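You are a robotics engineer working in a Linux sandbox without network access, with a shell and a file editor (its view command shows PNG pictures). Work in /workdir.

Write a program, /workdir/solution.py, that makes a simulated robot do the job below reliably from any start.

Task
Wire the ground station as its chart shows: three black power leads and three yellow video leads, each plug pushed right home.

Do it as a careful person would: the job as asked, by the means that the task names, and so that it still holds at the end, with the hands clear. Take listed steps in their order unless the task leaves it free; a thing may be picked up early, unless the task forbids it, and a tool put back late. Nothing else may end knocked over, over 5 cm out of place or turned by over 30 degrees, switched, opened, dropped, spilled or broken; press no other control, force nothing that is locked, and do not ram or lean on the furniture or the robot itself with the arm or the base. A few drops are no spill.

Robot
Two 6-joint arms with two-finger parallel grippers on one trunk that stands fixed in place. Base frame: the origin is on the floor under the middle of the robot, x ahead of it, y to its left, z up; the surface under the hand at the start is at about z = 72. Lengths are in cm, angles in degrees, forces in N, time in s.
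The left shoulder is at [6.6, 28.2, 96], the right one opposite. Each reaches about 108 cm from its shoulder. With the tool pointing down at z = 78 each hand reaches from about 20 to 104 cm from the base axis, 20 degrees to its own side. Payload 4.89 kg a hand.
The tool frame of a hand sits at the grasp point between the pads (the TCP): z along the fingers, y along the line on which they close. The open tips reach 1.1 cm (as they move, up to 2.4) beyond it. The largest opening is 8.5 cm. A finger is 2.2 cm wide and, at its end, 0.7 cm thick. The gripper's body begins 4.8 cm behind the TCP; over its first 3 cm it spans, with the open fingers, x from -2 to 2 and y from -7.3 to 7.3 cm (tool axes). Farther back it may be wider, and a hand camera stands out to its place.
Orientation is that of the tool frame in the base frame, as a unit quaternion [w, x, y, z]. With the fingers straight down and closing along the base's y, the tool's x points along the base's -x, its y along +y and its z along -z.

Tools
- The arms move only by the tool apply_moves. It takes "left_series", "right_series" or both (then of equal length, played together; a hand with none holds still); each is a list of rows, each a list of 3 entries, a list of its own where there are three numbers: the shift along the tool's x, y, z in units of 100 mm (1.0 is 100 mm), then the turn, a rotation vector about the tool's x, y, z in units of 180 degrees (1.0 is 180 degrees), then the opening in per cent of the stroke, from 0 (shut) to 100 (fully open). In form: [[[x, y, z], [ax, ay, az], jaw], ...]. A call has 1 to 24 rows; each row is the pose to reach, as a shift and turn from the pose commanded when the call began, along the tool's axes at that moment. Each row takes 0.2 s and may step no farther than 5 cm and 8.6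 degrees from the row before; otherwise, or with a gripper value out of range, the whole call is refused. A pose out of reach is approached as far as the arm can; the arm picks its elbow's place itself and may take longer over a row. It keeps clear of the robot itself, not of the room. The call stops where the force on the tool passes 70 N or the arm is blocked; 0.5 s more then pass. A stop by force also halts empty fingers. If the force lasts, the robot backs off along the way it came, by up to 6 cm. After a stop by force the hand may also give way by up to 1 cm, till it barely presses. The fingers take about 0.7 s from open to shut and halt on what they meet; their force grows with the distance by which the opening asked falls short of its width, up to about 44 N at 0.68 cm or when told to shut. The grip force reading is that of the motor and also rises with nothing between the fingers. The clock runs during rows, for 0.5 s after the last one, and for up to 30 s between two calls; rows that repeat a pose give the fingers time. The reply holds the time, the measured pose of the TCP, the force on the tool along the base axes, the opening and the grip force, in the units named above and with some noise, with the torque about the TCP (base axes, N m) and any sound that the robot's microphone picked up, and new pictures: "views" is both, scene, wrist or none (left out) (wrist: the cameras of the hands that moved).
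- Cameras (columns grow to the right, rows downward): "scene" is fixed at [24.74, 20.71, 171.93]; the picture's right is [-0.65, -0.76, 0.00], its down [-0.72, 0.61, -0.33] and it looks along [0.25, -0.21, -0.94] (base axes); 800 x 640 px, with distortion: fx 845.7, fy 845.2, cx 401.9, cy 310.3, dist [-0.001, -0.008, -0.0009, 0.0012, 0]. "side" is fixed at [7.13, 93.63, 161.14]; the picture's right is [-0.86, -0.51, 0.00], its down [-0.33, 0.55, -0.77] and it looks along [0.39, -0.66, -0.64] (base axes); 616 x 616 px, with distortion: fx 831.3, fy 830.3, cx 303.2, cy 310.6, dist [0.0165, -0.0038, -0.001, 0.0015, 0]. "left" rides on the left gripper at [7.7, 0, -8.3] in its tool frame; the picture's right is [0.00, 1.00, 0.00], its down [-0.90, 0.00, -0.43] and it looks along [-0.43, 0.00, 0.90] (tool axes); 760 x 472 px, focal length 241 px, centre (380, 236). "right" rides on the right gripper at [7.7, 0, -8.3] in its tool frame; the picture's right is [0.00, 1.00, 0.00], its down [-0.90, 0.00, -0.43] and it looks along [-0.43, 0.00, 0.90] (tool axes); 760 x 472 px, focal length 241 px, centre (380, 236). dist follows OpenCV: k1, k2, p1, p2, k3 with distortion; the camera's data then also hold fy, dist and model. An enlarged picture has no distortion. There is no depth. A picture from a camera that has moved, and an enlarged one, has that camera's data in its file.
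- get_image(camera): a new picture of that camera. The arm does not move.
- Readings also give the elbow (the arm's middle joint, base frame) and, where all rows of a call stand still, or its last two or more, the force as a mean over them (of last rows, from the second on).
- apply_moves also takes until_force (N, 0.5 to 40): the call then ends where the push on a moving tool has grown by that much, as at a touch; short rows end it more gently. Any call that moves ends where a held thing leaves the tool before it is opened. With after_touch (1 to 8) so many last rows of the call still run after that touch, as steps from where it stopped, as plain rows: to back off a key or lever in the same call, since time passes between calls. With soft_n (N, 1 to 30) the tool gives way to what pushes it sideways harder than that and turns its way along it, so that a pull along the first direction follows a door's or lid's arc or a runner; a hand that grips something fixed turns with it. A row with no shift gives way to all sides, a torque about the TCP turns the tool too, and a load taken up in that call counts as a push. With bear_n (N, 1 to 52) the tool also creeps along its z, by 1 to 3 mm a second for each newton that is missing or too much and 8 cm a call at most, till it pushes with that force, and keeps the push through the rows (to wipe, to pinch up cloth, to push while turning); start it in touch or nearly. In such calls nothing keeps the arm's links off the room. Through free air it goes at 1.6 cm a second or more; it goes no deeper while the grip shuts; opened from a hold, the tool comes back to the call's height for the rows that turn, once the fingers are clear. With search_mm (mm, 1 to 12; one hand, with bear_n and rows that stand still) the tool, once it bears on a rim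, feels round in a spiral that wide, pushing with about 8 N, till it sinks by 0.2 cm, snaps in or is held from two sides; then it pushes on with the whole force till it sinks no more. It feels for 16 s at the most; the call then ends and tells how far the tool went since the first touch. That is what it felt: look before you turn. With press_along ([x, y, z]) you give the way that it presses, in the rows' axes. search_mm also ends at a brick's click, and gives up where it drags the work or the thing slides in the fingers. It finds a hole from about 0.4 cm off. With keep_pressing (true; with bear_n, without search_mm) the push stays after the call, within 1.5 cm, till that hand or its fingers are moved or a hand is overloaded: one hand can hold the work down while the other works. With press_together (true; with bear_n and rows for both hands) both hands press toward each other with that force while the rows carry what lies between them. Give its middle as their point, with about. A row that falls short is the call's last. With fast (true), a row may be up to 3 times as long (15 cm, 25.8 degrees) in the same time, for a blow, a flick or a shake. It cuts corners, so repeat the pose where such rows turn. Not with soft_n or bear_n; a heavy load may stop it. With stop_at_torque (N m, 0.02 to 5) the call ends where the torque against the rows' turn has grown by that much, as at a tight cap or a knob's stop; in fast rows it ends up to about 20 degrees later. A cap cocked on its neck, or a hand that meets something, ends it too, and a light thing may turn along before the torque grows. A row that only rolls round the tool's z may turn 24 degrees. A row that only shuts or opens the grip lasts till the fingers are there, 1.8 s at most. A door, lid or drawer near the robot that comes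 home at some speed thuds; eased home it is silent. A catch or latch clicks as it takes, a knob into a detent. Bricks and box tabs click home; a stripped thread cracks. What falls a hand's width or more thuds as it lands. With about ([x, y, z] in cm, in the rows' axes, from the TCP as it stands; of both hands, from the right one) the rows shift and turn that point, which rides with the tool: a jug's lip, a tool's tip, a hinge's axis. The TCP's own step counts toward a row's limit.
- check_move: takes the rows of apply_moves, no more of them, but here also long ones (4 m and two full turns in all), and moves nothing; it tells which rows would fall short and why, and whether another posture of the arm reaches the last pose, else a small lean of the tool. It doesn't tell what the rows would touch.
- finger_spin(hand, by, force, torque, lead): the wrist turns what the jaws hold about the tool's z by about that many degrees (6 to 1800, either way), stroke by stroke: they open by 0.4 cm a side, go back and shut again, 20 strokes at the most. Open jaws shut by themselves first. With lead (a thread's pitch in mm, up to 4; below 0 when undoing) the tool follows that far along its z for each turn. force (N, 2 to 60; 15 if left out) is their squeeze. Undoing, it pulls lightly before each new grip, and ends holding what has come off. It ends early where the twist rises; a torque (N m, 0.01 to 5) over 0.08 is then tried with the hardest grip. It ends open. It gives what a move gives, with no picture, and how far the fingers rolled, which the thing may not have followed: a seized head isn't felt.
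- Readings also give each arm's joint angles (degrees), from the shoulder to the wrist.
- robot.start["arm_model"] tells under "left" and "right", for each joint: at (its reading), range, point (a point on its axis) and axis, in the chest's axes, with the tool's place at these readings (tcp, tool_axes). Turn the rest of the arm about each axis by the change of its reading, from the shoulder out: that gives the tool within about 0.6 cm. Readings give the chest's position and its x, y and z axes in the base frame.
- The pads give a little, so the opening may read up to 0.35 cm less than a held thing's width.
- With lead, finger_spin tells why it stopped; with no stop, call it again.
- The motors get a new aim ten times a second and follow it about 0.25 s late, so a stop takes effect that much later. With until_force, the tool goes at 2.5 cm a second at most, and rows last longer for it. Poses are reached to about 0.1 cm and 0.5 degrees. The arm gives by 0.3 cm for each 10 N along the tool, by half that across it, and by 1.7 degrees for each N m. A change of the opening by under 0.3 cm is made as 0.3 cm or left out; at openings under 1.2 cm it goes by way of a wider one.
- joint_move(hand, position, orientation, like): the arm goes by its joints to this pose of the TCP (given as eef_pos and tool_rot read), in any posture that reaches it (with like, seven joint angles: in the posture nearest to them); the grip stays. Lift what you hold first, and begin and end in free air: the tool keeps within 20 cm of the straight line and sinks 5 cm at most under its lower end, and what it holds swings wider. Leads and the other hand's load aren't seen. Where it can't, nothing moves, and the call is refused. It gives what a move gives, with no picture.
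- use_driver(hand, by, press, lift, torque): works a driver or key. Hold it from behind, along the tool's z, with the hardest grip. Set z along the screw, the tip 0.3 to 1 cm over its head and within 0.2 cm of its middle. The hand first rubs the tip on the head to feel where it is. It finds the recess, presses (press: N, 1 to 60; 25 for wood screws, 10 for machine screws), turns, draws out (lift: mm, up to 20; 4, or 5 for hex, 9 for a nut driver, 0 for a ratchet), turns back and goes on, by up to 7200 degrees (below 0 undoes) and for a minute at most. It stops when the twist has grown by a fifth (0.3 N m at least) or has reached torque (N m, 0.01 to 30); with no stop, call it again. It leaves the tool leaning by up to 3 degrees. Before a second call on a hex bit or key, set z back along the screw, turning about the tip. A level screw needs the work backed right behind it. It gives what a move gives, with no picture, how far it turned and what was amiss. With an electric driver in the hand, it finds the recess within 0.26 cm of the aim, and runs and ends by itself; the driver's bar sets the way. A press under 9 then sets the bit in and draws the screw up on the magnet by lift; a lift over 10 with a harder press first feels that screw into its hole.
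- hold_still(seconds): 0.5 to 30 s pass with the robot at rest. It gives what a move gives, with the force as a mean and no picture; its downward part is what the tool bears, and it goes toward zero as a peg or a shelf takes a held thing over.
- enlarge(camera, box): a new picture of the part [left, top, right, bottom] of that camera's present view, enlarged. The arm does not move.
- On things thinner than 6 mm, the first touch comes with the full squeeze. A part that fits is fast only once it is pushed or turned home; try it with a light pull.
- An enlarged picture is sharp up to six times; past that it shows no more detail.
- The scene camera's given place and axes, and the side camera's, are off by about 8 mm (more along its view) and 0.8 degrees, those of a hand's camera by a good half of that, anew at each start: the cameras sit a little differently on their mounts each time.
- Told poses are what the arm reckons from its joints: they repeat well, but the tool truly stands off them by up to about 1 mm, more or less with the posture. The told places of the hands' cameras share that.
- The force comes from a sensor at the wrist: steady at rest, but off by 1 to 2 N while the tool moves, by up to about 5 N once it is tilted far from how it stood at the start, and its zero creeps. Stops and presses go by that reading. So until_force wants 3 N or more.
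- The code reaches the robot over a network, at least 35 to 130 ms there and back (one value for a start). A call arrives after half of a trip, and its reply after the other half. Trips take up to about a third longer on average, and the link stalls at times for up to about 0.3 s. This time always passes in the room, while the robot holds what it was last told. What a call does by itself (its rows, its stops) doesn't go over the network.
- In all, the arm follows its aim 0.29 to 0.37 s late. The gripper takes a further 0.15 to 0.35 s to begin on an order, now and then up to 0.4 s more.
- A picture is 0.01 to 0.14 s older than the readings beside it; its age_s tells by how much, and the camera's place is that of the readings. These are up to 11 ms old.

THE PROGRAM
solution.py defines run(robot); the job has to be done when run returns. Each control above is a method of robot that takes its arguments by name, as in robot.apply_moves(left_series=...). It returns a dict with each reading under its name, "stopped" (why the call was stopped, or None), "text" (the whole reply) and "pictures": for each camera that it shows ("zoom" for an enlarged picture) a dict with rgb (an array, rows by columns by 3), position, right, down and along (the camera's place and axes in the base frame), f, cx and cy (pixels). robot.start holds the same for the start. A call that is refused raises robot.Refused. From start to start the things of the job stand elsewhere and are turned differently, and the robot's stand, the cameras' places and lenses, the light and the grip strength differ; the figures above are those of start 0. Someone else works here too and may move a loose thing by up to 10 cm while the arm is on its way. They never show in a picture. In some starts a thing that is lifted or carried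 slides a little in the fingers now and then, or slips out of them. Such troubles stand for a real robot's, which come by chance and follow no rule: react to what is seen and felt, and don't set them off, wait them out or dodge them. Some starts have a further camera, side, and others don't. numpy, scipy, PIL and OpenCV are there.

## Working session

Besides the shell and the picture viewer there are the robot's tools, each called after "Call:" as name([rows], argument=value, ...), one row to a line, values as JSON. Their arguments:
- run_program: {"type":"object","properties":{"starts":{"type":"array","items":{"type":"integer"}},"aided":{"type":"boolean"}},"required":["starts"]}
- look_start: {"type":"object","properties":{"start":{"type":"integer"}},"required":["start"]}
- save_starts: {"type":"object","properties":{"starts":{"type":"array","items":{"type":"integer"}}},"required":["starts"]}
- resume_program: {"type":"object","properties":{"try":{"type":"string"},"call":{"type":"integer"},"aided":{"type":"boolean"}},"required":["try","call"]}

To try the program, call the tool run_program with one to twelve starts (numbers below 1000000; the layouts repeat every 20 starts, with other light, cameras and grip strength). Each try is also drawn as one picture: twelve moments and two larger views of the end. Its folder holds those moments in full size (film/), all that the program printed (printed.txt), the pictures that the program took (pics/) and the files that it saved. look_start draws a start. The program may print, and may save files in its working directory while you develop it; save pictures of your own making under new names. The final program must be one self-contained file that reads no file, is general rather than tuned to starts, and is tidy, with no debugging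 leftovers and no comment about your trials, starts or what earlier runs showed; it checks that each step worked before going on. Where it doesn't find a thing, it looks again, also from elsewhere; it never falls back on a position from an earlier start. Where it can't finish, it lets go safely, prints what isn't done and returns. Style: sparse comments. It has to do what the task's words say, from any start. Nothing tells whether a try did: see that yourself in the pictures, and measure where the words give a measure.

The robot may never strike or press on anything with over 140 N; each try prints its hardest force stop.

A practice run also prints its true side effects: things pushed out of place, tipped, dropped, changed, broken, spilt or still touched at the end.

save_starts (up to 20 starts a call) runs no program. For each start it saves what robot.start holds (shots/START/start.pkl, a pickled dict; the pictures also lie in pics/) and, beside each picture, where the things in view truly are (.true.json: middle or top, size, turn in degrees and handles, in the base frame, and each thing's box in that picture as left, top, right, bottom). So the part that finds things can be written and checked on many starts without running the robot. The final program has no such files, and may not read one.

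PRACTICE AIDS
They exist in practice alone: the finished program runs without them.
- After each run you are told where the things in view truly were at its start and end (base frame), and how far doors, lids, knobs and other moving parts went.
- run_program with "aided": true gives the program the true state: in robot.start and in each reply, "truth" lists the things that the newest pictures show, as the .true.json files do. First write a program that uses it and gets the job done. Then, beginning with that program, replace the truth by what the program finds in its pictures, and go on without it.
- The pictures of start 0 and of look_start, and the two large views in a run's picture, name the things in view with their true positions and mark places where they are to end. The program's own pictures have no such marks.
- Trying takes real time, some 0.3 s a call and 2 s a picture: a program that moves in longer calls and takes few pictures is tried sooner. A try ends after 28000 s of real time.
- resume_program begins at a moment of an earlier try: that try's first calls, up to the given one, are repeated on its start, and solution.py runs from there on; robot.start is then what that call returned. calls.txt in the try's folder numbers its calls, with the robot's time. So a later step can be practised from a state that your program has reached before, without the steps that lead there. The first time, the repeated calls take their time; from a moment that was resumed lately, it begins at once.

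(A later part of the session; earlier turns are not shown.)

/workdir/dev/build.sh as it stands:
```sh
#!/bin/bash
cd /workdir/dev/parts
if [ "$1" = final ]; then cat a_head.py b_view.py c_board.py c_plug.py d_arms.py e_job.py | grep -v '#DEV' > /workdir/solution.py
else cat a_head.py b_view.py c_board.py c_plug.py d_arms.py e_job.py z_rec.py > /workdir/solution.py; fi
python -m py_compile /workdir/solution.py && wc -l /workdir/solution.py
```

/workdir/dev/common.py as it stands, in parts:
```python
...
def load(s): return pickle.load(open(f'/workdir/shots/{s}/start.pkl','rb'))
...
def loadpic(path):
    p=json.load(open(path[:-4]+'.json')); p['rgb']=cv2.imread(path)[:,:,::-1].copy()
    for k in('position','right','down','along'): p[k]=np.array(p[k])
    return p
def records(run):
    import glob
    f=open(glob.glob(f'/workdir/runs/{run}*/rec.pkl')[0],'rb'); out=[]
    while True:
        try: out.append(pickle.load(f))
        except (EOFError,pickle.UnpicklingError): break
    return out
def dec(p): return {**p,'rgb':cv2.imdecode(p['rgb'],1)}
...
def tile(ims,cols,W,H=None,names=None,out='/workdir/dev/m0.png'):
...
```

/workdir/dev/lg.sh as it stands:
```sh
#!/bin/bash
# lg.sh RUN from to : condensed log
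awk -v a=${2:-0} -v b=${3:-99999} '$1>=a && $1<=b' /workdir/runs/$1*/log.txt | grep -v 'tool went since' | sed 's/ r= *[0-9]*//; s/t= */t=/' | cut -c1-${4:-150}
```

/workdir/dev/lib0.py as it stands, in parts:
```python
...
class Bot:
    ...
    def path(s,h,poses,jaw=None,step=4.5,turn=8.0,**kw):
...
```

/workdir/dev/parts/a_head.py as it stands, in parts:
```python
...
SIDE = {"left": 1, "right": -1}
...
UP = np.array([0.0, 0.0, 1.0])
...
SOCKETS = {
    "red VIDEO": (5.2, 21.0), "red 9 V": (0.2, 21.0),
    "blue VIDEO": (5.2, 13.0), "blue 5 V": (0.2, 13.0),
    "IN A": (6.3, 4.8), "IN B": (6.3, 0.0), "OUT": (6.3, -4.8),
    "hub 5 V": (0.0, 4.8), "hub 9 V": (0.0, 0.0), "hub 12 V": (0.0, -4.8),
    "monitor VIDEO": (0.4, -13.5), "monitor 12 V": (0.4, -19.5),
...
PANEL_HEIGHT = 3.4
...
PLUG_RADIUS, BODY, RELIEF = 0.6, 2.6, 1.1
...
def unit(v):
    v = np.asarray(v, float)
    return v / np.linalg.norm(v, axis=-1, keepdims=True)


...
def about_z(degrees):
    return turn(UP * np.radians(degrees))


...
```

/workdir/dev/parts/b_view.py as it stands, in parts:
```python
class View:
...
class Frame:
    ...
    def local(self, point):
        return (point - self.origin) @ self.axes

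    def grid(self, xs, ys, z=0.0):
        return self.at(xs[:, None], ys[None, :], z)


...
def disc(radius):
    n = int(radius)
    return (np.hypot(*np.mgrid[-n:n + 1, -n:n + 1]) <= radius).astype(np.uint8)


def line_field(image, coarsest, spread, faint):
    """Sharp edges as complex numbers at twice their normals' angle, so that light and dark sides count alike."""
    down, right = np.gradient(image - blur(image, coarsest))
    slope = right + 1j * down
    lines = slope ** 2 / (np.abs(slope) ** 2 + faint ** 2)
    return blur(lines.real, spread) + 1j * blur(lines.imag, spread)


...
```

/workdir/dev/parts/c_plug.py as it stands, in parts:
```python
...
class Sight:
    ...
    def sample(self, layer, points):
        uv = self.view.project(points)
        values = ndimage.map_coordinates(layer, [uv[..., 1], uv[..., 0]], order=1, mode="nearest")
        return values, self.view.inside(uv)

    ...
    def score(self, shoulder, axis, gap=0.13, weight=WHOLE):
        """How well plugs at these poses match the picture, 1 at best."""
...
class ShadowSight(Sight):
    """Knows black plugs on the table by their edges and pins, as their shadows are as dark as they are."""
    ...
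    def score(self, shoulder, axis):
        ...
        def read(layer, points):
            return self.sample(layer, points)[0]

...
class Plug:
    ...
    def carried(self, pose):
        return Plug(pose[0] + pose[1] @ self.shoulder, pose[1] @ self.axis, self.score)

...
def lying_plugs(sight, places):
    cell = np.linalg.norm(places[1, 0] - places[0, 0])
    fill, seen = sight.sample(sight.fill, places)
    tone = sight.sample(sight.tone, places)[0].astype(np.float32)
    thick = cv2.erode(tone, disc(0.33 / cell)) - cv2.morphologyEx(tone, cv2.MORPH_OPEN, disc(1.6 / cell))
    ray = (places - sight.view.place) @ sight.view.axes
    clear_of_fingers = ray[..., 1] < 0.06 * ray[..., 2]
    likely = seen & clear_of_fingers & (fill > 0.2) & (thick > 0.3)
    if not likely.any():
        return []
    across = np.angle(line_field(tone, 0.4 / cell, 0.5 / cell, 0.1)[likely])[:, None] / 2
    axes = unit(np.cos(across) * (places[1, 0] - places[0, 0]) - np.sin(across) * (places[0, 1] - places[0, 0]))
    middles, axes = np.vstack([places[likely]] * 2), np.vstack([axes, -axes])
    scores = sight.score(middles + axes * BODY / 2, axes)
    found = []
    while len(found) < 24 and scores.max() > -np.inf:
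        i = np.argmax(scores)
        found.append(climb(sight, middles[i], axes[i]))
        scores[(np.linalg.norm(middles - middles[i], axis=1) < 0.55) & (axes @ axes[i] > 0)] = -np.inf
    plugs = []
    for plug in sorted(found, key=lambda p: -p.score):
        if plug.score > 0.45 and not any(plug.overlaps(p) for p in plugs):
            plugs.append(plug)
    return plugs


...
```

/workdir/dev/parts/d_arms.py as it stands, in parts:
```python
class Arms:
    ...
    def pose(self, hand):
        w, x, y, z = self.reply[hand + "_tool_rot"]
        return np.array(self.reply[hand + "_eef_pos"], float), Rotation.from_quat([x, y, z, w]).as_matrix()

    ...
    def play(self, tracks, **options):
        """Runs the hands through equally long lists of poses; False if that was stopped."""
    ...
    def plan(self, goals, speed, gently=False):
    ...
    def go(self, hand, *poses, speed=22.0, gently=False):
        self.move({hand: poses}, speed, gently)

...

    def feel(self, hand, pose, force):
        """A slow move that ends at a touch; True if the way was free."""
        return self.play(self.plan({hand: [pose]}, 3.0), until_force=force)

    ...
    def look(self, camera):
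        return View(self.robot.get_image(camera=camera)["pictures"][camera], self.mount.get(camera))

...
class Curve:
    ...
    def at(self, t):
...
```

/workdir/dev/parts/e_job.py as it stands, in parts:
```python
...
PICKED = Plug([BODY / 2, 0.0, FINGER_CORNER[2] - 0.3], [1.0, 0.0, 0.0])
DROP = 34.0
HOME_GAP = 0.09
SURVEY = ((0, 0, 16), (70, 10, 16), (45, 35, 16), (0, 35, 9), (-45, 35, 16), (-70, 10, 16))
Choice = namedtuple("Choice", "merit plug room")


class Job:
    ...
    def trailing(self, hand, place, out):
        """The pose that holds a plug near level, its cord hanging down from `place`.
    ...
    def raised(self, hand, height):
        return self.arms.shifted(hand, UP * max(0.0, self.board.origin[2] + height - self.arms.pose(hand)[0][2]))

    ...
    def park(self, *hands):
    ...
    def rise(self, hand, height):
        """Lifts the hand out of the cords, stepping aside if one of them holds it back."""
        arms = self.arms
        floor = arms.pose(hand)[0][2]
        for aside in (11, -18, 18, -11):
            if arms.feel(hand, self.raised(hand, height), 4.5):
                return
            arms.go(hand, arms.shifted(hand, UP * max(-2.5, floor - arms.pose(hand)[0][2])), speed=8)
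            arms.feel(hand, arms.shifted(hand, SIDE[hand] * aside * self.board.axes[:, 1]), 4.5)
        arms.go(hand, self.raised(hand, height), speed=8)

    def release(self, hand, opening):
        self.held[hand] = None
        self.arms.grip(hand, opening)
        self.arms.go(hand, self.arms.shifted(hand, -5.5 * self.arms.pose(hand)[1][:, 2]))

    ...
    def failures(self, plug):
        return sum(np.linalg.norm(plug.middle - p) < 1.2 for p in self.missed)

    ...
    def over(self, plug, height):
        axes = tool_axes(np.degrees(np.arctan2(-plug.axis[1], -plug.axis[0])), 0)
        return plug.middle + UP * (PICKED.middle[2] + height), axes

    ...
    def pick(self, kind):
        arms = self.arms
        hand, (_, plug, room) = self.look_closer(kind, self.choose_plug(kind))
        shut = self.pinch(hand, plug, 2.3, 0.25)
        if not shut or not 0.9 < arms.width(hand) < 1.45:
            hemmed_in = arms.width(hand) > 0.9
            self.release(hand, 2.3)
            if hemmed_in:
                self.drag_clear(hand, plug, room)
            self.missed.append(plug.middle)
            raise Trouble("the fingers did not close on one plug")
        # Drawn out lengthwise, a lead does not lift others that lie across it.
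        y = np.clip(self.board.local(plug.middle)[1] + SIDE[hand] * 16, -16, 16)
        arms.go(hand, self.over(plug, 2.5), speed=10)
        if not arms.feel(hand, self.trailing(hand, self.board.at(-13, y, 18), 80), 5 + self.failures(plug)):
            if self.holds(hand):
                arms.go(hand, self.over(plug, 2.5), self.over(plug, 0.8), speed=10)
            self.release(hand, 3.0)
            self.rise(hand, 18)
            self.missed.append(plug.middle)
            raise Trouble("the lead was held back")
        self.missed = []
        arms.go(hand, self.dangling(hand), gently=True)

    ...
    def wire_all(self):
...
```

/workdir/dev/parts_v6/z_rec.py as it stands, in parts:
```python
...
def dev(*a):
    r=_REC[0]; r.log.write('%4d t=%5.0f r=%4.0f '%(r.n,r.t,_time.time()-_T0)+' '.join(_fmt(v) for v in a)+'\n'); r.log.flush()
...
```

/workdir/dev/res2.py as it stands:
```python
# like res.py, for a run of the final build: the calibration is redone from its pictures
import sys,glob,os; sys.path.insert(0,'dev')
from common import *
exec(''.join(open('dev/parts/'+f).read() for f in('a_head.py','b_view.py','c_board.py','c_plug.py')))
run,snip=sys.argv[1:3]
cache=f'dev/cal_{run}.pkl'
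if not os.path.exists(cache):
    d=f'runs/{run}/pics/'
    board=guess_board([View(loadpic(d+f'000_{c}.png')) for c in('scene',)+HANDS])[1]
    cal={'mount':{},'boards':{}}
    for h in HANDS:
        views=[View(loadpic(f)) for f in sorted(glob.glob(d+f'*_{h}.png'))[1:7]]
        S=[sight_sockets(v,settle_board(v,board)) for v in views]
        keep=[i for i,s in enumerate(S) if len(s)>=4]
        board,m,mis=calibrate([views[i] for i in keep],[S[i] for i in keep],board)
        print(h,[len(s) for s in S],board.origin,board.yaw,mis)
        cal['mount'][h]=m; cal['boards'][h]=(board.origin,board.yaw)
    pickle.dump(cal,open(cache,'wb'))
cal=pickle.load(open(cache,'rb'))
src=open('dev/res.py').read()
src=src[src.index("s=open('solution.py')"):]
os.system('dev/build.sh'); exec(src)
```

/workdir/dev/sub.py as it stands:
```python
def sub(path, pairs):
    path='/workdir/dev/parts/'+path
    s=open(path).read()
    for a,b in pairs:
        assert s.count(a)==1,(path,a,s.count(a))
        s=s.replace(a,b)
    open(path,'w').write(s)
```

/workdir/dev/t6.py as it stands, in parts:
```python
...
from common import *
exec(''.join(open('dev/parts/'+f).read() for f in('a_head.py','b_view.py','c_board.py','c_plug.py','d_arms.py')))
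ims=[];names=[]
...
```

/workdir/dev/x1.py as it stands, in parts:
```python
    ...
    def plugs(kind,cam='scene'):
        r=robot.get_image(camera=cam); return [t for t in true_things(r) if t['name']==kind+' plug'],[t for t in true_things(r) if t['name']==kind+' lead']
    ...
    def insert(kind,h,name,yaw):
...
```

View /workdir/dev/m0.png

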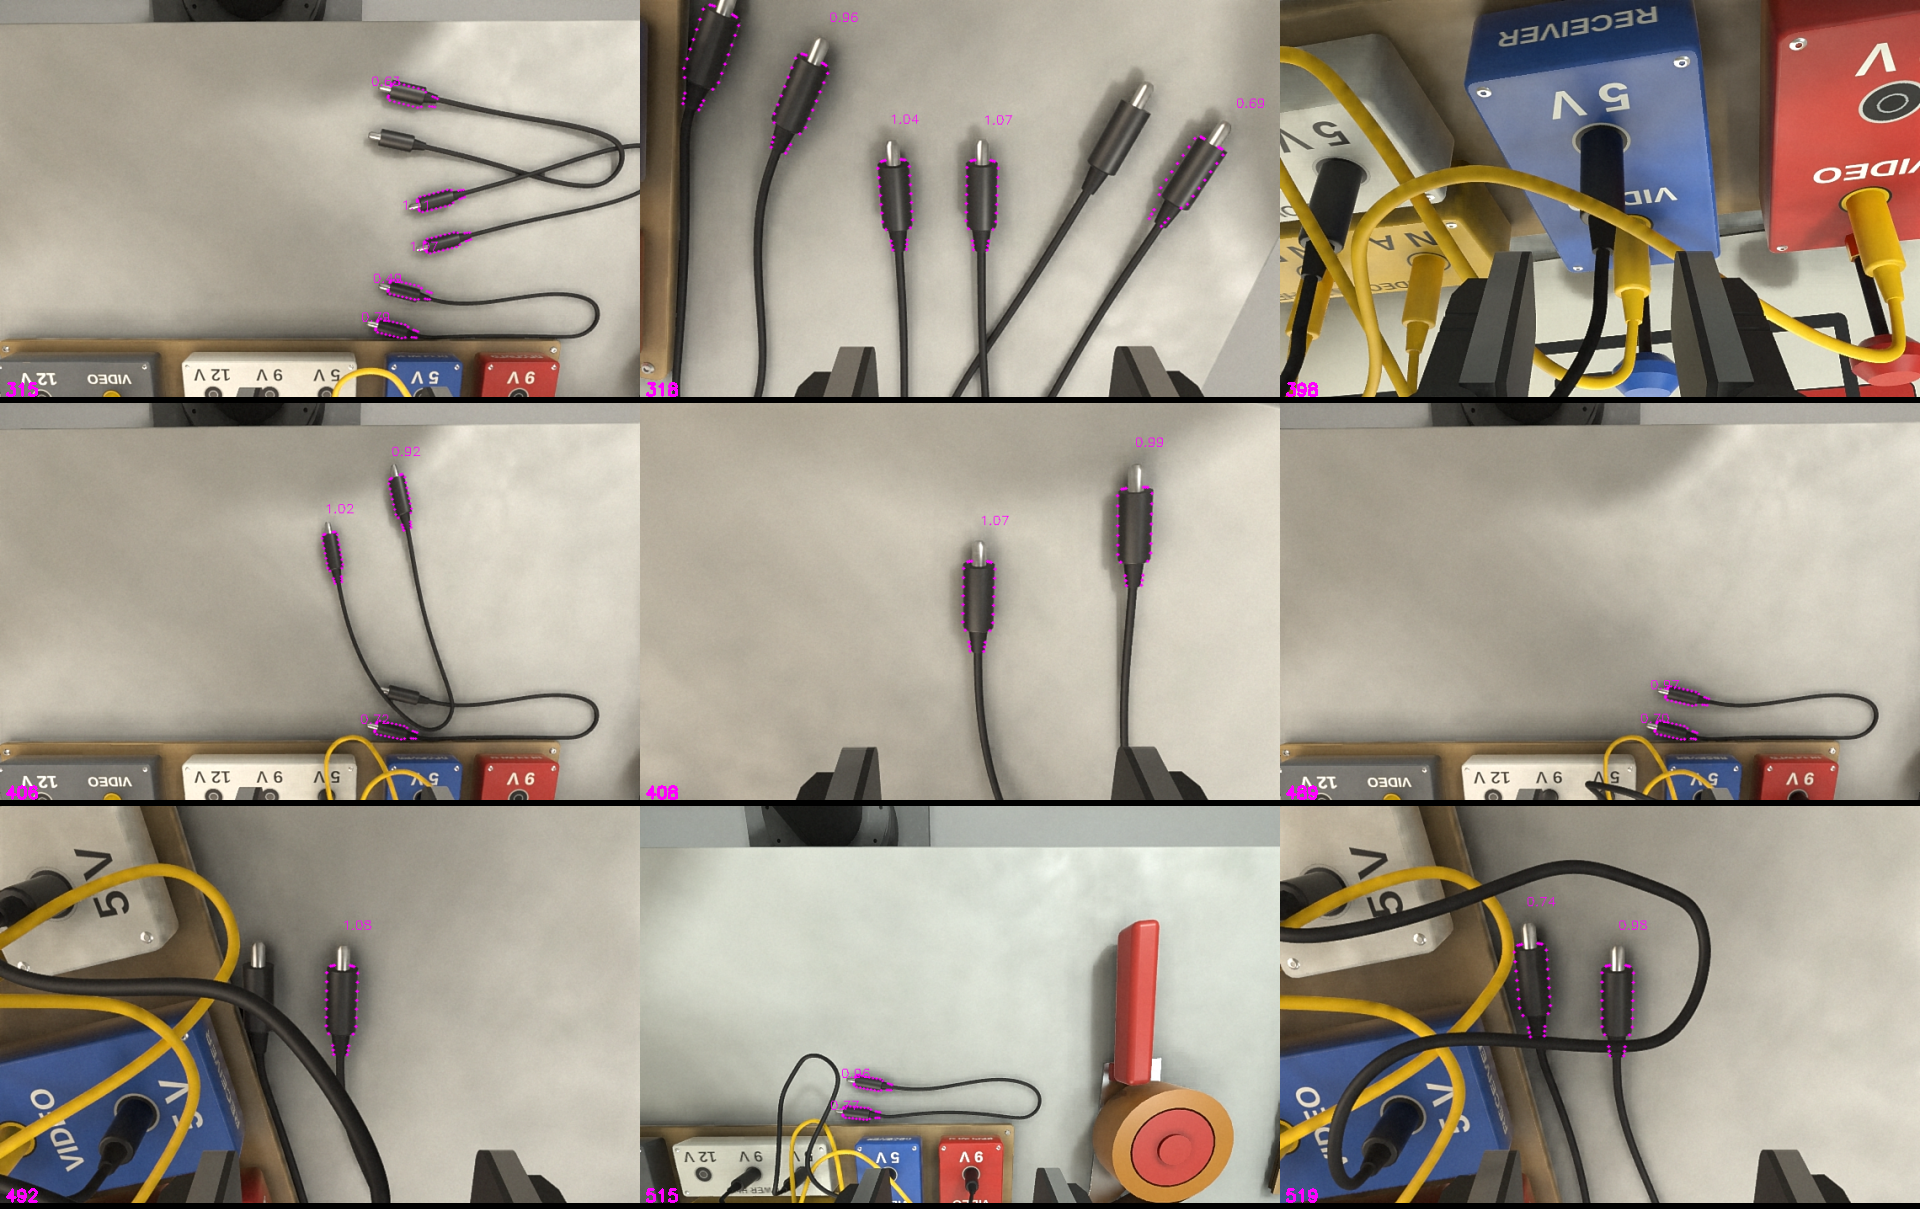

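```bash
cd /workdir && cat dev/lset.py; cat > dev/t3.py <<'E'
import sys; sys.path.insert(0,'dev')
from common import *
exec(''.join(open('dev/parts/'+f).read() for f in('a_head.py','b_view.py','c_board.py','c_plug.py')))
cal=pickle.load(open('dev/cal_028_start19946.pkl','rb'))
p=loadpic(f'runs/028_start19946/pics/315_zoom.png'); B=Frame(*cal['boards']['right']); v=View(p,cal['mount']['right']); S=ShadowSight(v)
P=lying_plugs(S,B.grid(np.arange(-29,-4.5,0.2),np.arange(-25,35,0.2),PLUG_RADIUS-PANEL_HEIGHT))
for q in P: print(B.local(q.middle).round(2),np.degrees(np.arctan2(q.axis[1],q.axis[0])).round(),round(q.score,2))
for x,y in((-8.3,11.3),(-20.2,10.2),(-23.4,10.7),(-5,10.5)):
    g=B.grid(x+np.arange(-.6,.61,.06),y+np.arange(-.6,.61,.06),PLUG_RADIUS-PANEL_HEIGHT).reshape(-1,3); best=(-9,)
    for a in range(-130,-50,3):
        ax=np.tile(about_z(a)@[1,0,0],(len(g),1)); sc=S.score(g+ax*BODY/2,ax)
        if sc.max()>best[0]: best=(sc.max(),B.local(g[sc.argmax()]).round(2),a)
    print(best)
E
python dev/t3.py; for r in 023 025; do for d in runs/${r}_*; do echo -n "$(basename $d): "; awk '/LEAD/{k=$(NF-4)" "$(NF-3)} /LEAD power/{p=1} p&&/pinched/{sub(/.*\[/,""); printf "(%s,%s) ",$1,$2}' $d/log.txt; echo; done; done
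```

```text
import sys,glob,time; sys.path.insert(0,'dev')
from common import *
exec(''.join(open('dev/parts/'+f).read() for f in('a_head.py','b_view.py','c_board.py','c_plug.py')))
D=pickle.load(open('dev/lying.pkl','rb'))
def cases(kind='power',cap=16):
    by={}
    for d in D:
        v=View({**d['pic'],'rgb':np.zeros((472,760,3))},d['mount']); B=Frame(*d['board'])
        z=B.origin[2]+PLUG_RADIUS-PANEL_HEIGHT
        r=v.ray(np.array([380,236.])); c=B.local(v.place+r*(z-v.place[2])/r[2])
        close=v.focal[0]>650
        if close: span=np.arange(-5,5,0.15); xs,ys=c[0]+span,c[1]+span
        else: xs,ys=np.arange(-29,BOARD_FRONT,0.2),c[1]+np.arange(-30,30,0.2)
        T=[]
        for k,p,t in d['plugs']:
            l=B.local(p); q=(p-v.place)@v.axes
            if k==kind and xs[0]<l[0]<xs[-1] and ys[0]<l[1]<ys[-1] and v.inside(v.project(p),25) and q[1]<0.06*q[2]: T.append(p)
        if not T: continue
        if close and min(np.linalg.norm(B.local(p)[:2]-c[:2]) for p in T)>3: continue
        by.setdefault(d['run'],[]).append({**d,'xs':xs,'ys':ys,'T':T,'close':close})
    out=[]
    for r,l in by.items():
        out+=[l[i] for i in sorted(set(np.linspace(0,len(l)-1,min(cap,len(l))).astype(int)))]
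    return out
def view_of(c): return View(dec(c['pic']),c['mount'])
def grid_of(c): return Frame(*c['board']).grid(c['xs'],c['ys'],PLUG_RADIUS-PANEL_HEIGHT)
[-15.74  13.49  -2.8 ] -76.0 1.11
[-12.44  14.31  -2.8 ] -76.0 1.07
[-5.08 10.49 -2.8 ] -104.0 0.79
[-23.3   10.75  -2.8 ] -103.0 0.63
[-8.5  11.43 -2.8 ] -103.0 0.49
(np.float64(0.917880099205006), array([-8.3, 11.3, -2.8]), -106)
(np.float64(1.0155957310160244), array([-20.14,  10.14,  -2.8 ]), -100)
(np.float64(0.9071054578986621), array([-23.46,  10.82,  -2.8 ]), -100)
(np.float64(0.7797499992410333), array([-5.12, 10.5 , -2.8 ]), -103)
023_start20: (-24.31,16.84) (-16.94,2.25) (-8.85,6.71) 
023_start28: (-8.77,2.62) (-21.31,11.22) (-18.02,3.18) 
023_start29: (-25.45,5.26) (-17.83,4.55) (-7.94,4.32) 
023_start30: (-8.43,3.32) (-20.68,11.84) (-16.13,15.49) 
023_start31: (-21.62,11.52) (-11.08,3.01) (-18.13,-1.02) (-14.79,3.76) 
023_start32: (-24.40,11.39) (-20.02,4.53) (-10.55,13.62) 
023_start33: (-21.66,3.02) (-19.32,14.97) (-9.51,2.10) 
023_start35: (-11.77,2.99) (-15.49,15.36) (-23.18,10.02) (-24.44,4.74) 
023_start37: (-23.62,15.68) (-16.08,15.28) (-10.44,8.10) (-18.16,-22.17) (-13.49,-16.47) (-17.55,6.24) (-16.34,-8.85) (-14.85,12.77) 
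023_start39: (-17.39,11.61) (-13.59,2.06) (-21.72,5.55) 
023_start40: (-24.32,16.79) (-16.94,2.21) (-8.83,6.72) 
023_start59: (-21.76,5.56) (-17.44,11.63) (-13.61,2.08) 
025_start100: (-8.87,6.62) (-24.41,16.57) (-17.00,2.17) 
025_start102: (-14.27,3.40) (-6.76,12.34) (-24.40,6.39) 
025_start105: (-9.93,1.69) (-24.42,5.20) (-10.60,4.88) 
025_start106: (-8.25,11.39) (-15.68,13.62) (-11.15,12.65) (-19.97,6.65) 
025_start107: (-8.61,4.37) (-21.23,6.17) (-17.83,9.61) 
025_start110: (-8.46,3.28) (-16.19,15.45) (-20.71,11.78) 
025_start111: (-11.15,2.90) (-23.75,0.71) (-25.04,11.63) 
025_start113: (-9.43,2.07) (-18.51,4.22) (-22.56,16.05) 
025_start115: (-11.81,2.94) (-15.54,15.30) (-25.48,9.03) (-24.61,4.76) (-23.22,-3.41) 
025_start117: (-10.45,8.06) (-23.64,15.74) (-16.11,15.36) 
025_start118: (-9.38,12.87) (-24.95,9.47) (-19.37,2.23) 
025_start119: (-10.43,3.24) (-17.41,11.57) (-25.03,4.67) 
```

```bash
cd /workdir && cat >> dev/t3.py <<'E'
places=B.grid(np.arange(-29,-4.5,0.2),np.arange(-25,35,0.2),PLUG_RADIUS-PANEL_HEIGHT); sight=S; cell=0.2
fill, seen = sight.sample(sight.fill, places)
tone = sight.sample(sight.tone, places)[0].astype(np.float32)
thick = cv2.erode(tone, disc(0.33 / cell)) - cv2.morphologyEx(tone, cv2.MORPH_OPEN, disc(1.6 / cell))
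ang=np.degrees(np.angle(line_field(tone, 0.4 / cell, 0.5 / cell, 0.1))/2)
np.set_printoptions(linewidth=200,precision=2,suppress=True)
for x,y in((-8.3,11.3),(-20.14,10.14)):
    i,j=int(round((x+29)/.2)),int(round((y+25)/.2))
    print(fill[i-3:i+4,j],thick[i-3:i+4,j],ang[i-3:i+4,j])
E
python dev/t3.py | tail -2; timeout 550 python dev/lev.py power base
```

```text
[1. 1. 1. 1. 1. 1. 1.] [0.41 0.67 1.3  1.15 0.98 0.98 0.2 ] [-67.9  -65.12 -61.83 -58.35 -55.83 -55.67 -58.33]
[0.93 1.   0.87 1.   1.   1.   1.  ] [0.35 0.67 0.97 0.97 1.18 1.18 1.03] [-65.34 -62.8  -60.95 -60.24 -60.93 -62.95 -66.02]
501 145
time 71.18338561058044
wide top 343/343 recall 1477/1520 false 4 true [0.61 0.71 0.9  0.99 1.12] false [0.5  0.56 0.58 0.58]
  bad []
close top 145/145 recall 280/281 false 0 true [0.65 0.76 0.93 1.   1.1 ] false [0. 0. 0. 0.]
  bad []
```

```bash
cd /workdir/dev && cp -r parts parts_v6b && python - <<'E'
from sub import sub
sub('c_plug.py',[("""    across = np.angle(line_field(tone, 0.4 / cell, 0.5 / cell, 0.1)[likely])[:, None] / 2
    axes = unit(np.cos(across) * (places[1, 0] - places[0, 0]) - np.sin(across) * (places[0, 1] - places[0, 0]))
    middles, axes = np.vstack([places[likely]] * 2), np.vstack([axes, -axes])
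""","""    across = np.angle(line_field(tone, 0.4 / cell, 0.5 / cell, 0.1)[likely])[:, None] / 2
    across = np.vstack([across + np.radians(way + swing) for way in (0, 180) for swing in (-14, 0, 14)])
    axes = unit(np.cos(across) * (places[1, 0] - places[0, 0]) - np.sin(across) * (places[0, 1] - places[0, 0]))
    middles = np.vstack([places[likely]] * 6)
""")])
E
cd .. && python dev/t3.py | head -7; timeout 560 python dev/lev.py power swing
```

```text
[-15.74  13.49  -2.8 ] -76.0 1.11
[-12.44  14.31  -2.8 ] -76.0 1.07
[-20.18  10.11  -2.8 ] -100.0 1.06
[-23.5   10.82  -2.8 ] -102.0 0.96
[-8.32 11.31 -2.8 ] -106.0 0.93
[-5.08 10.49 -2.8 ] -103.0 0.79
(np.float64(0.917880099205006), array([-8.3, 11.3, -2.8]), -106)
501 145
time 128.7611746788025
wide top 343/343 recall 1508/1520 false 2 true [0.59 0.71 0.9  0.99 1.12] false [0.54 0.57 0.58 0.58]
  bad []
close top 145/145 recall 281/281 false 0 true [0.65 0.75 0.93 1.   1.1 ] false [0. 0. 0. 0.]
  bad []
```

```bash
cd /workdir && timeout 280 python dev/lev.py video swing; cp dev/parts/c_plug.py /tmp/new_plug.py; cp dev/parts_v6b/c_plug.py dev/parts/c_plug.py; timeout 280 python dev/lev.py video base; cp /tmp/new_plug.py dev/parts/c_plug.py
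```

```text
232 97
time 15.053951740264893
wide top 112/135 recall 397/402 false 262 true [0.57 0.74 0.84 0.91 0.97] false [0.84 0.94 0.96 0.97]
  bad [2, 3, 4, 5, 6, 7, 8, 9, 10, 12, 13, 42, 43, 46, 68, 112, 139, 151, 179, 184, 211, 214, 216]
close top 95/97 recall 191/191 false 5 true [0.68 0.84 0.92 0.97 0.99] false [0.69 0.97 0.99 0.99]
  bad [11, 176]
232 97
time 11.012564420700073
wide top 112/135 recall 397/402 false 238 true [0.64 0.75 0.85 0.91 0.97] false [0.86 0.94 0.96 0.97]
  bad [2, 3, 4, 5, 6, 7, 8, 9, 10, 12, 13, 42, 43, 46, 68, 112, 139, 151, 179, 184, 211, 214, 216]
close top 95/97 recall 191/191 false 4 true [0.67 0.84 0.92 0.97 0.99] false [0.81 0.97 0.99 0.99]
  bad [11, 176]
```

```bash
cd /workdir/dev && python - <<'E'
import pickle,numpy as np
for t in('base','swing'):
    r=pickle.load(open(f'lev_video_{t}.pkl','rb')); s=np.array([p[2] for P in r for p in P]); print(t,np.histogram(s,[.45,.5,.6,.7,.8,.9,1.1])[0])
E
python - <<'E'
from sub import sub
sub('d_arms.py',[('''    def feel(self, hand, pose, force):''','''    def feel(self, hand, pose, force, speed=3.0):'''),
 ('''self.plan({hand: [pose]}, 3.0), until_force=force)''','''self.plan({hand: [pose]}, speed), until_force=force)''')])
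E
cat > sn_b.py <<'E'
job.seated=set(SOCKETS)-{'hub 12 V','monitor 12 V'}
hand='right'
def tr(cam='scene'):
    r=robot.get_image(camera=cam); T=r['truth']; T=T['things'] if isinstance(T,dict) else T
    dev('   T',job.board.local(arms.pose(hand)[0]),arms.reply[hand+'_force'],[(job.board.local(np.array(t['centre']))[1].round(),t['foot_top_z'],t['tilt']) for t in T if 'power plug' in t['name'] and abs(job.board.local(np.array(t['centre']))[0])<2 and 2<job.board.local(np.array(t['centre']))[1]<15])
tr(); arms.look(hand); arms.look('side')
y=np.clip(job.board.local(arms.pose(hand)[0])[1]+SIDE[hand]*16,-16,16)
track=arms.plan({hand:[job.trailing(hand,job.board.at(-13,y,18),80)]},1.5)[hand]
for i in range(0,len(track),12):
    ok=arms.play({hand:track[i:i+12]},until_force=5)
    tr(); arms.look(hand); arms.look('left')
    if not ok: break
E
cd .. && python dev/res2.py 028_start19946 dev/sn_b.py
```

```text
base [ 10  32  11  75 262 442]
swing [ 25  44  13  75 258 442]
1280 /workdir/solution.py
```

Call:
resume_program(try="028_start19946", call=445, aided=true)

```text
start 19946: the program ran to its end; ended at 1013 s after 31 calls; force stops 0; side effects: gs power3 a is still touched; gs power2 is still touched; picture: runs/030_start19946/film.png
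truly, at the start (base frame, cm): power lead middle [40.6, 30.1, 72.3]; power plug middle [36.9, 20.4, 72.6], turned 169.0 degrees; power plug middle [40.2, 19.7, 72.6], turned 170.0 degrees; power lead middle [43.8, 33.5, 72.3]; power plug middle [44.7, 23.1, 72.6], turned 156.0 degrees; power plug middle [48.0, 23.9, 72.6], turned -159.0 degrees; power lead middle [54.5, 30.6, 72.2]; power plug middle [52.1, 20.9, 72.6], turned -113.0 degrees; power plug middle [55.4, 20.0, 72.6], turned -21.0 degrees; video lead middle [45.7, 0.6, 72.4]; video plug middle [44.3, 11.4, 72.6], turned -1.0 degrees; video plug middle [47.7, 10.7, 72.6], turned 0.0 degrees; video lead middle [45.1, -6.6, 72.2]; video plug middle [42.9, 3.6, 72.6], turned -171.0 degrees; video plug middle [45.8, 4.1, 72.6], turned -169.0 degrees; video lead middle [52.7, -13.4, 72.3]
truly, at the end (base frame, cm): power lead middle [64.8, 20.3, 81.4]; power plug middle [60.6, 30.5, 76.8], turned -61.0 degrees; power plug middle [60.4, 9.5, 76.8], turned 124.0 degrees; power lead middle [54.8, 13.6, 82.4]; power plug middle [60.2, 14.2, 76.9], turned 93.0 degrees; power plug middle [60.4, 22.3, 76.9], turned -72.0 degrees; power lead middle [47.2, 20.8, 79.6]; power plug middle [49.3, 9.5, 84.2], turned 82.0 degrees; power plug middle [55.1, 18.1, 72.6], turned -148.0 degrees; video lead middle [60.9, 17.2, 79.4]; video plug middle [65.6, 22.5, 76.6], turned 82.0 degrees; video plug middle [66.7, 14.3, 76.6], turned -104.0 degrees; video lead middle [68.5, -2.6, 82.5]; video plug middle [60.8, -4.0, 76.6], turned -106.0 degrees; video plug middle [66.7, 4.7, 76.6], turned 49.0 degrees; video lead middle [62.2, 19.7, 80.2]
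```

```bash
cd /workdir; cut -c1-200 runs/030_start19946/log.txt; python - <<'E'
import sys; sys.path.insert(0,'dev')
from common import *
R=records('030'); ims=[];names=[]
for n,tag,name,kw,r in R:
    for c,p in r['pictures'].items():
        im=dec(p)['rgb']
        if c=='scene': im=im[170:480,160:600]
        if c!='left': ims.append(im); names.append(f'{n} {c}')
tile(ims,4,480,names=names)
E
```

```text
   1 t=    0 r=1218    T [-8.16 11.37 1.78] (-0.10, 0.10, 0.20) ((5.00, (74.60, 79.10), 0), (13.00, (74.50, 79.10), 0))
   5 t=  994 r=1232    T [-8.35 10.66 2.36] (-0.20, 0.10, 0.30) ((5.00, (74.60, 79.10), 0), (13.00, (74.50, 79.10), 0))
   9 t=  997 r=1245    T [-8.57 9.57 3.03] (-0.30, 0.20, 0.40) ((5.00, (74.50, 79.10), 0), (13.00, (74.50, 79.10), 0))
  13 t= 1000 r=1259    T [-9.05 8.31 4.14] (-0.30, 0.60, 0.40) ((5.00, (74.50, 79.10), 0), (13.00, (74.50, 79.10), 0))
  17 t= 1003 r=1277    T [-9.40 6.39 5.53] (-0.40, 0.30, 0.40) ((5.00, (74.50, 79.10), 0), (13.00, (74.50, 79.10), 0))
  21 t= 1007 r=1287    T [-10.09 4.08 7.31] (-0.40, 0.10, 0.30) ((5.00, (74.50, 79.10), 0), (13.00, (74.50, 79.10), 0))
  25 t= 1010 r=1299    T [-10.79 1.40 9.32] (0.50, 0.80, 0.10) ((5.00, (74.50, 79.10), 0), (13.00, (74.50, 79.10), 1))
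  28 t= 1013 r=1311    [] stopped in row 11 (right hand): the force on the tool changed by as much as was asked; the commanded pose now 
  29 t= 1013 r=1313    T [-11.23 -0.62 10.75] (1.90, 2.00, -0.50) ((5.00, (74.50, 79.20), 7), (13.00, (74.50, 79.30), 10))
```

View /workdir/dev/m0.png

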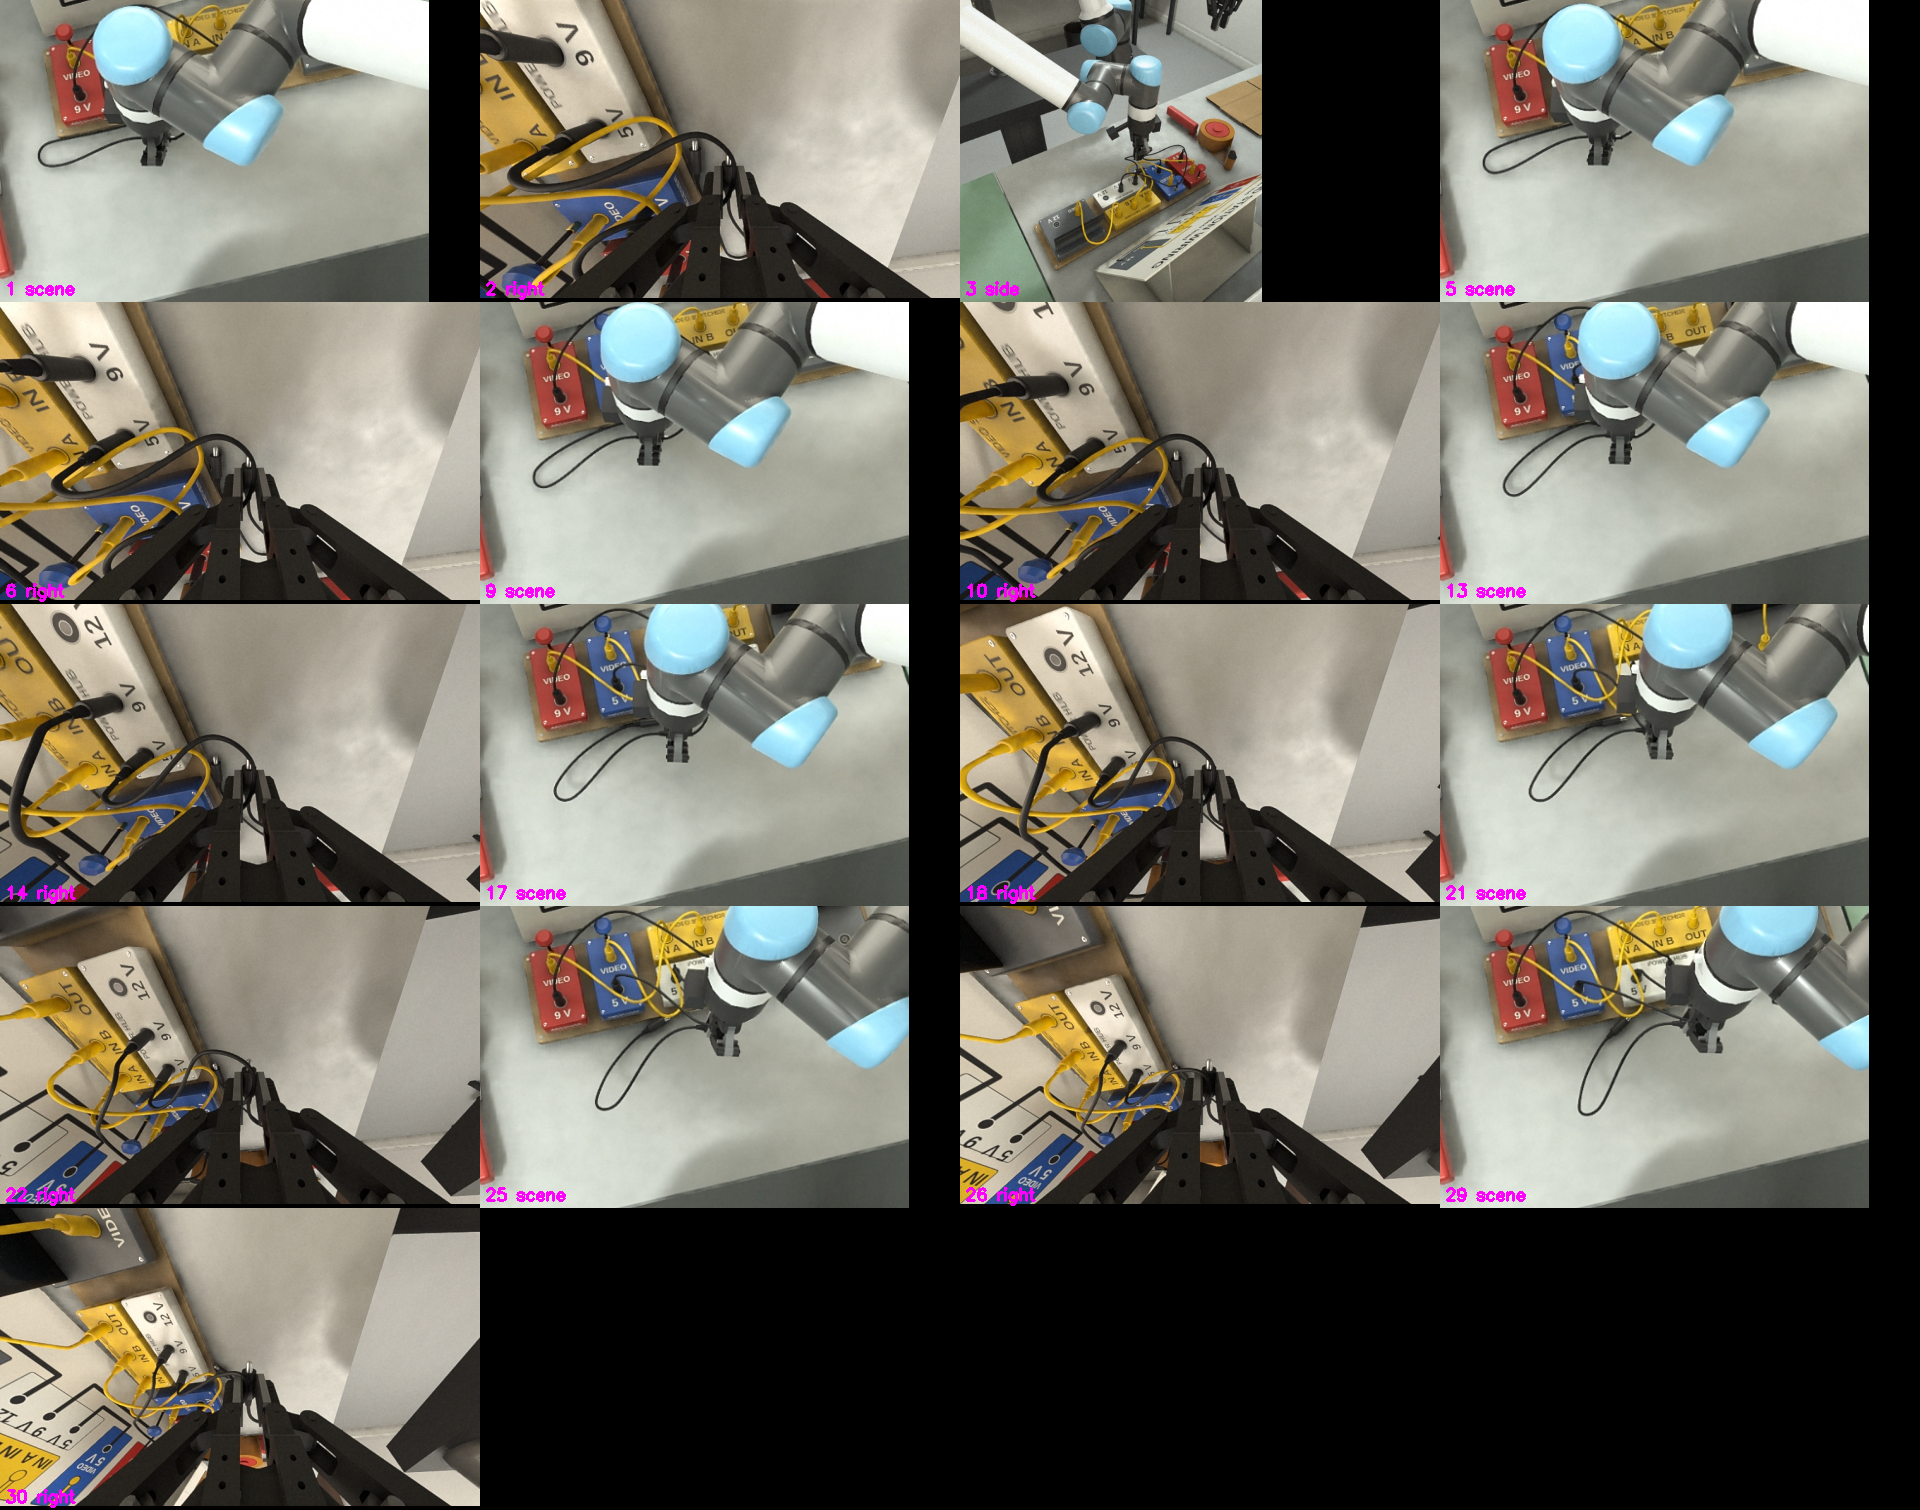

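```bash
cd /workdir/dev && python - <<'E'
from sub import sub
sub('e_job.py',[("""            if arms.feel(hand, self.raised(hand, height), 4.5):""","""            if arms.feel(hand, self.raised(hand, height), 4, CREEP):"""),
("""self.board.at(-13, y, 18), 80), 5 + self.failures(plug)):""","""self.board.at(-13, y, 18), 80), 3.5 + self.failures(plug), CREEP):"""),
("""HOME_GAP = 0.09
""","""HOME_GAP = 0.09
# Among cords the hand goes this slowly, so that it stops before a snagged one lifts its plugs.
CREEP = 1.6
""")])
E
cat > sn_c.py <<'E'
job.seated=set(SOCKETS)-{'hub 12 V','monitor 12 V'}
hand='right'
def tr(cam='scene'):
    r=robot.get_image(camera=cam); T=r['truth']; T=T['things'] if isinstance(T,dict) else T
    dev('   T',job.board.local(arms.pose(hand)[0]),arms.reply[hand+'_force'],[(job.board.local(np.array(t['centre']))[1].round(),t['foot_top_z'],t['tilt']) for t in T if 'power plug' in t['name'] and abs(job.board.local(np.array(t['centre']))[0])<2 and 2<job.board.local(np.array(t['centre']))[1]<15])
p,A=arms.pose(hand); plug=PICKED.carried((p-2.5*UP,A))
y=np.clip(job.board.local(plug.middle)[1]+SIDE[hand]*16,-16,16)
dev(arms.feel(hand,job.trailing(hand,job.board.at(-13,y,18),80),3.5,CREEP)); tr()
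arms.go(hand, job.over(plug, 2.5), job.over(plug, 0.8), speed=10)
job.release(hand,3.0); job.rise(hand,18); job.missed.append(plug.middle); job.park(hand); tr()
job.wire_all(); tr()
E
cd .. && python dev/res2.py 028_start19946 dev/sn_c.py
```

```text
1282 /workdir/solution.py
```

Call:
resume_program(try="028_start19946", call=445, aided=true)

```text
start 19946: the program ran to its end; ended at 1268 s after 106 calls; force stops 0; side effects: none; picture: runs/031_start19946/film.png
truly, at the start (base frame, cm): power lead middle [40.6, 30.1, 72.3]; power plug middle [36.9, 20.4, 72.6], turned 169.0 degrees; power plug middle [40.2, 19.7, 72.6], turned 170.0 degrees; power lead middle [43.8, 33.5, 72.3]; power plug middle [44.7, 23.1, 72.6], turned 156.0 degrees; power plug middle [48.0, 23.9, 72.6], turned -159.0 degrees; power lead middle [54.5, 30.6, 72.2]; power plug middle [52.1, 20.9, 72.6], turned -113.0 degrees; power plug middle [55.4, 20.0, 72.6], turned -21.0 degrees; video lead middle [45.7, 0.6, 72.4]; video plug middle [44.3, 11.4, 72.6], turned -1.0 degrees; video plug middle [47.7, 10.7, 72.6], turned 0.0 degrees; video lead middle [45.1, -6.6, 72.2]; video plug middle [42.9, 3.6, 72.6], turned -171.0 degrees; video plug middle [45.8, 4.1, 72.6], turned -169.0 degrees; video lead middle [52.7, -13.4, 72.3]
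truly, at the end (base frame, cm): power lead middle [64.8, 20.3, 81.4]; power plug middle [60.6, 30.5, 76.8], turned -61.0 degrees; power plug middle [60.4, 9.5, 76.8], turned 124.0 degrees; power lead middle [55.1, 17.3, 79.9]; power plug middle [60.4, 14.3, 76.9], turned 93.0 degrees; power plug middle [60.6, 22.4, 76.9], turned -73.0 degrees; power lead middle [56.3, -2.4, 81.6]; power plug middle [60.8, -10.0, 76.8], turned 90.0 degrees; power plug middle [60.4, 4.7, 76.8], turned -57.0 degrees; video lead middle [60.9, 17.3, 79.3]; video plug middle [65.6, 22.5, 76.6], turned 82.0 degrees; video plug middle [66.7, 14.3, 76.6], turned -104.0 degrees; video lead middle [68.5, -2.6, 82.5]; video plug middle [60.8, -4.0, 76.6], turned -106.0 degrees; video plug middle [66.7, 4.7, 76.6], turned 49.0 degrees; video lead middle [62.2, 19.7, 80.2]
```

```bash
cd /workdir; dev/lg.sh 031 0 200 200
```

```text
   4 t=1008    [] stopped in row 6 (right hand): the force on the tool changed by as much as was asked; the commanded pose now l
   4 t=1008 False
   5 t=1008    T [-11.21 -0.66 10.82] (1.90, 1.90, -0.60) ((5.00, (74.50, 79.20), 7), (13.00, (74.50, 79.30), 10))
  15 t=1042    T [-18.09 -45.05 29.92] (-0.10, 0.70, 0.50) ((5.00, (74.60, 79.20), 2), (13.00, (74.60, 79.20), 2))
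  15 t=1042 LEAD power hub 12 V monitor 12 V
  18 t=1051 table ((-0.74, 0.55, [-5.36 9.70]))
  22 t=1066 table ((1.30, 0.99, [-8.69 11.18]), (0.47, 0.85, [-5.45 9.68]))
  26 t=1081 table ((1.26, 0.99, [-8.60 11.16]), (0.29, 0.81, [-5.34 9.64]))
  30 t=1088 pinched right [-8.60 11.16 -2.80] 1.24
  48 t=1147 hanging left [-15.88 -9.04 2.48] [0.12 -0.08 -0.99] (0.98, 0.95, 0.96)
  50 t=1149 close slant 28.54 toward -7.46 [0.88] [-0.01 0.01 -0.02] 0.90
  53 t=1152 grasp left [0.03 -0.05 0.05] 0.99 1.20
  64 t=1172 hanging right [-15.93 -9.25 3.24] [-0.27 -0.06 -0.96] (0.99, 0.99, 0.98)
  66 t=1174 close slant 44.00 toward 11.06 [0.78] [-0.01 -0.02 -0.03] 0.91
  69 t=1177 grasp right [-0.02 -0.05 -0.02] 1.00 1.24
  75 t=1189 grasp left [0.04 -0.01 0.08] 0.93 1.20
  75 t=1189 socket hub 12 V [-0.01 0.00 0.00]
  78 t=1198    [seat] stopped in row 2 (left hand): the force on the tool changed by as much as was asked; the commanded pose now li
  79 t=1200    [seat] heard: snap
  80 t=1201 pushed [0.08 -0.03 -0.10] True
  83 t=1204 gap hub 12 V 0.00
  91 t=1233 grasp right [0.13 -0.02 0.13] 0.67 1.24
  91 t=1233 socket monitor 12 V [0.00 0.03 0.00]
  94 t=1242    [seat] stopped in row 2 (right hand): the force on the tool changed by as much as was asked; the commanded pose now l
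  95 t=1243    [seat] stopped in row 2 (right hand): the force on the tool changed by as much as was asked; the commanded pose now l
  96 t=1245    [seat] heard: snap
  97 t=1246 pushed [0.14 -0.06 -0.02] True
 100 t=1249 gap monitor 12 V -0.04
 106 t=1268    T [-17.94 -45.04 29.99] (0.20, 0.80, 0.40) ((5.00, (74.60, 79.20), 1), (13.00, (74.60, 79.20), 2))
```

```bash
cd /workdir && dev/build.sh
```

```text
1282 /workdir/solution.py
```

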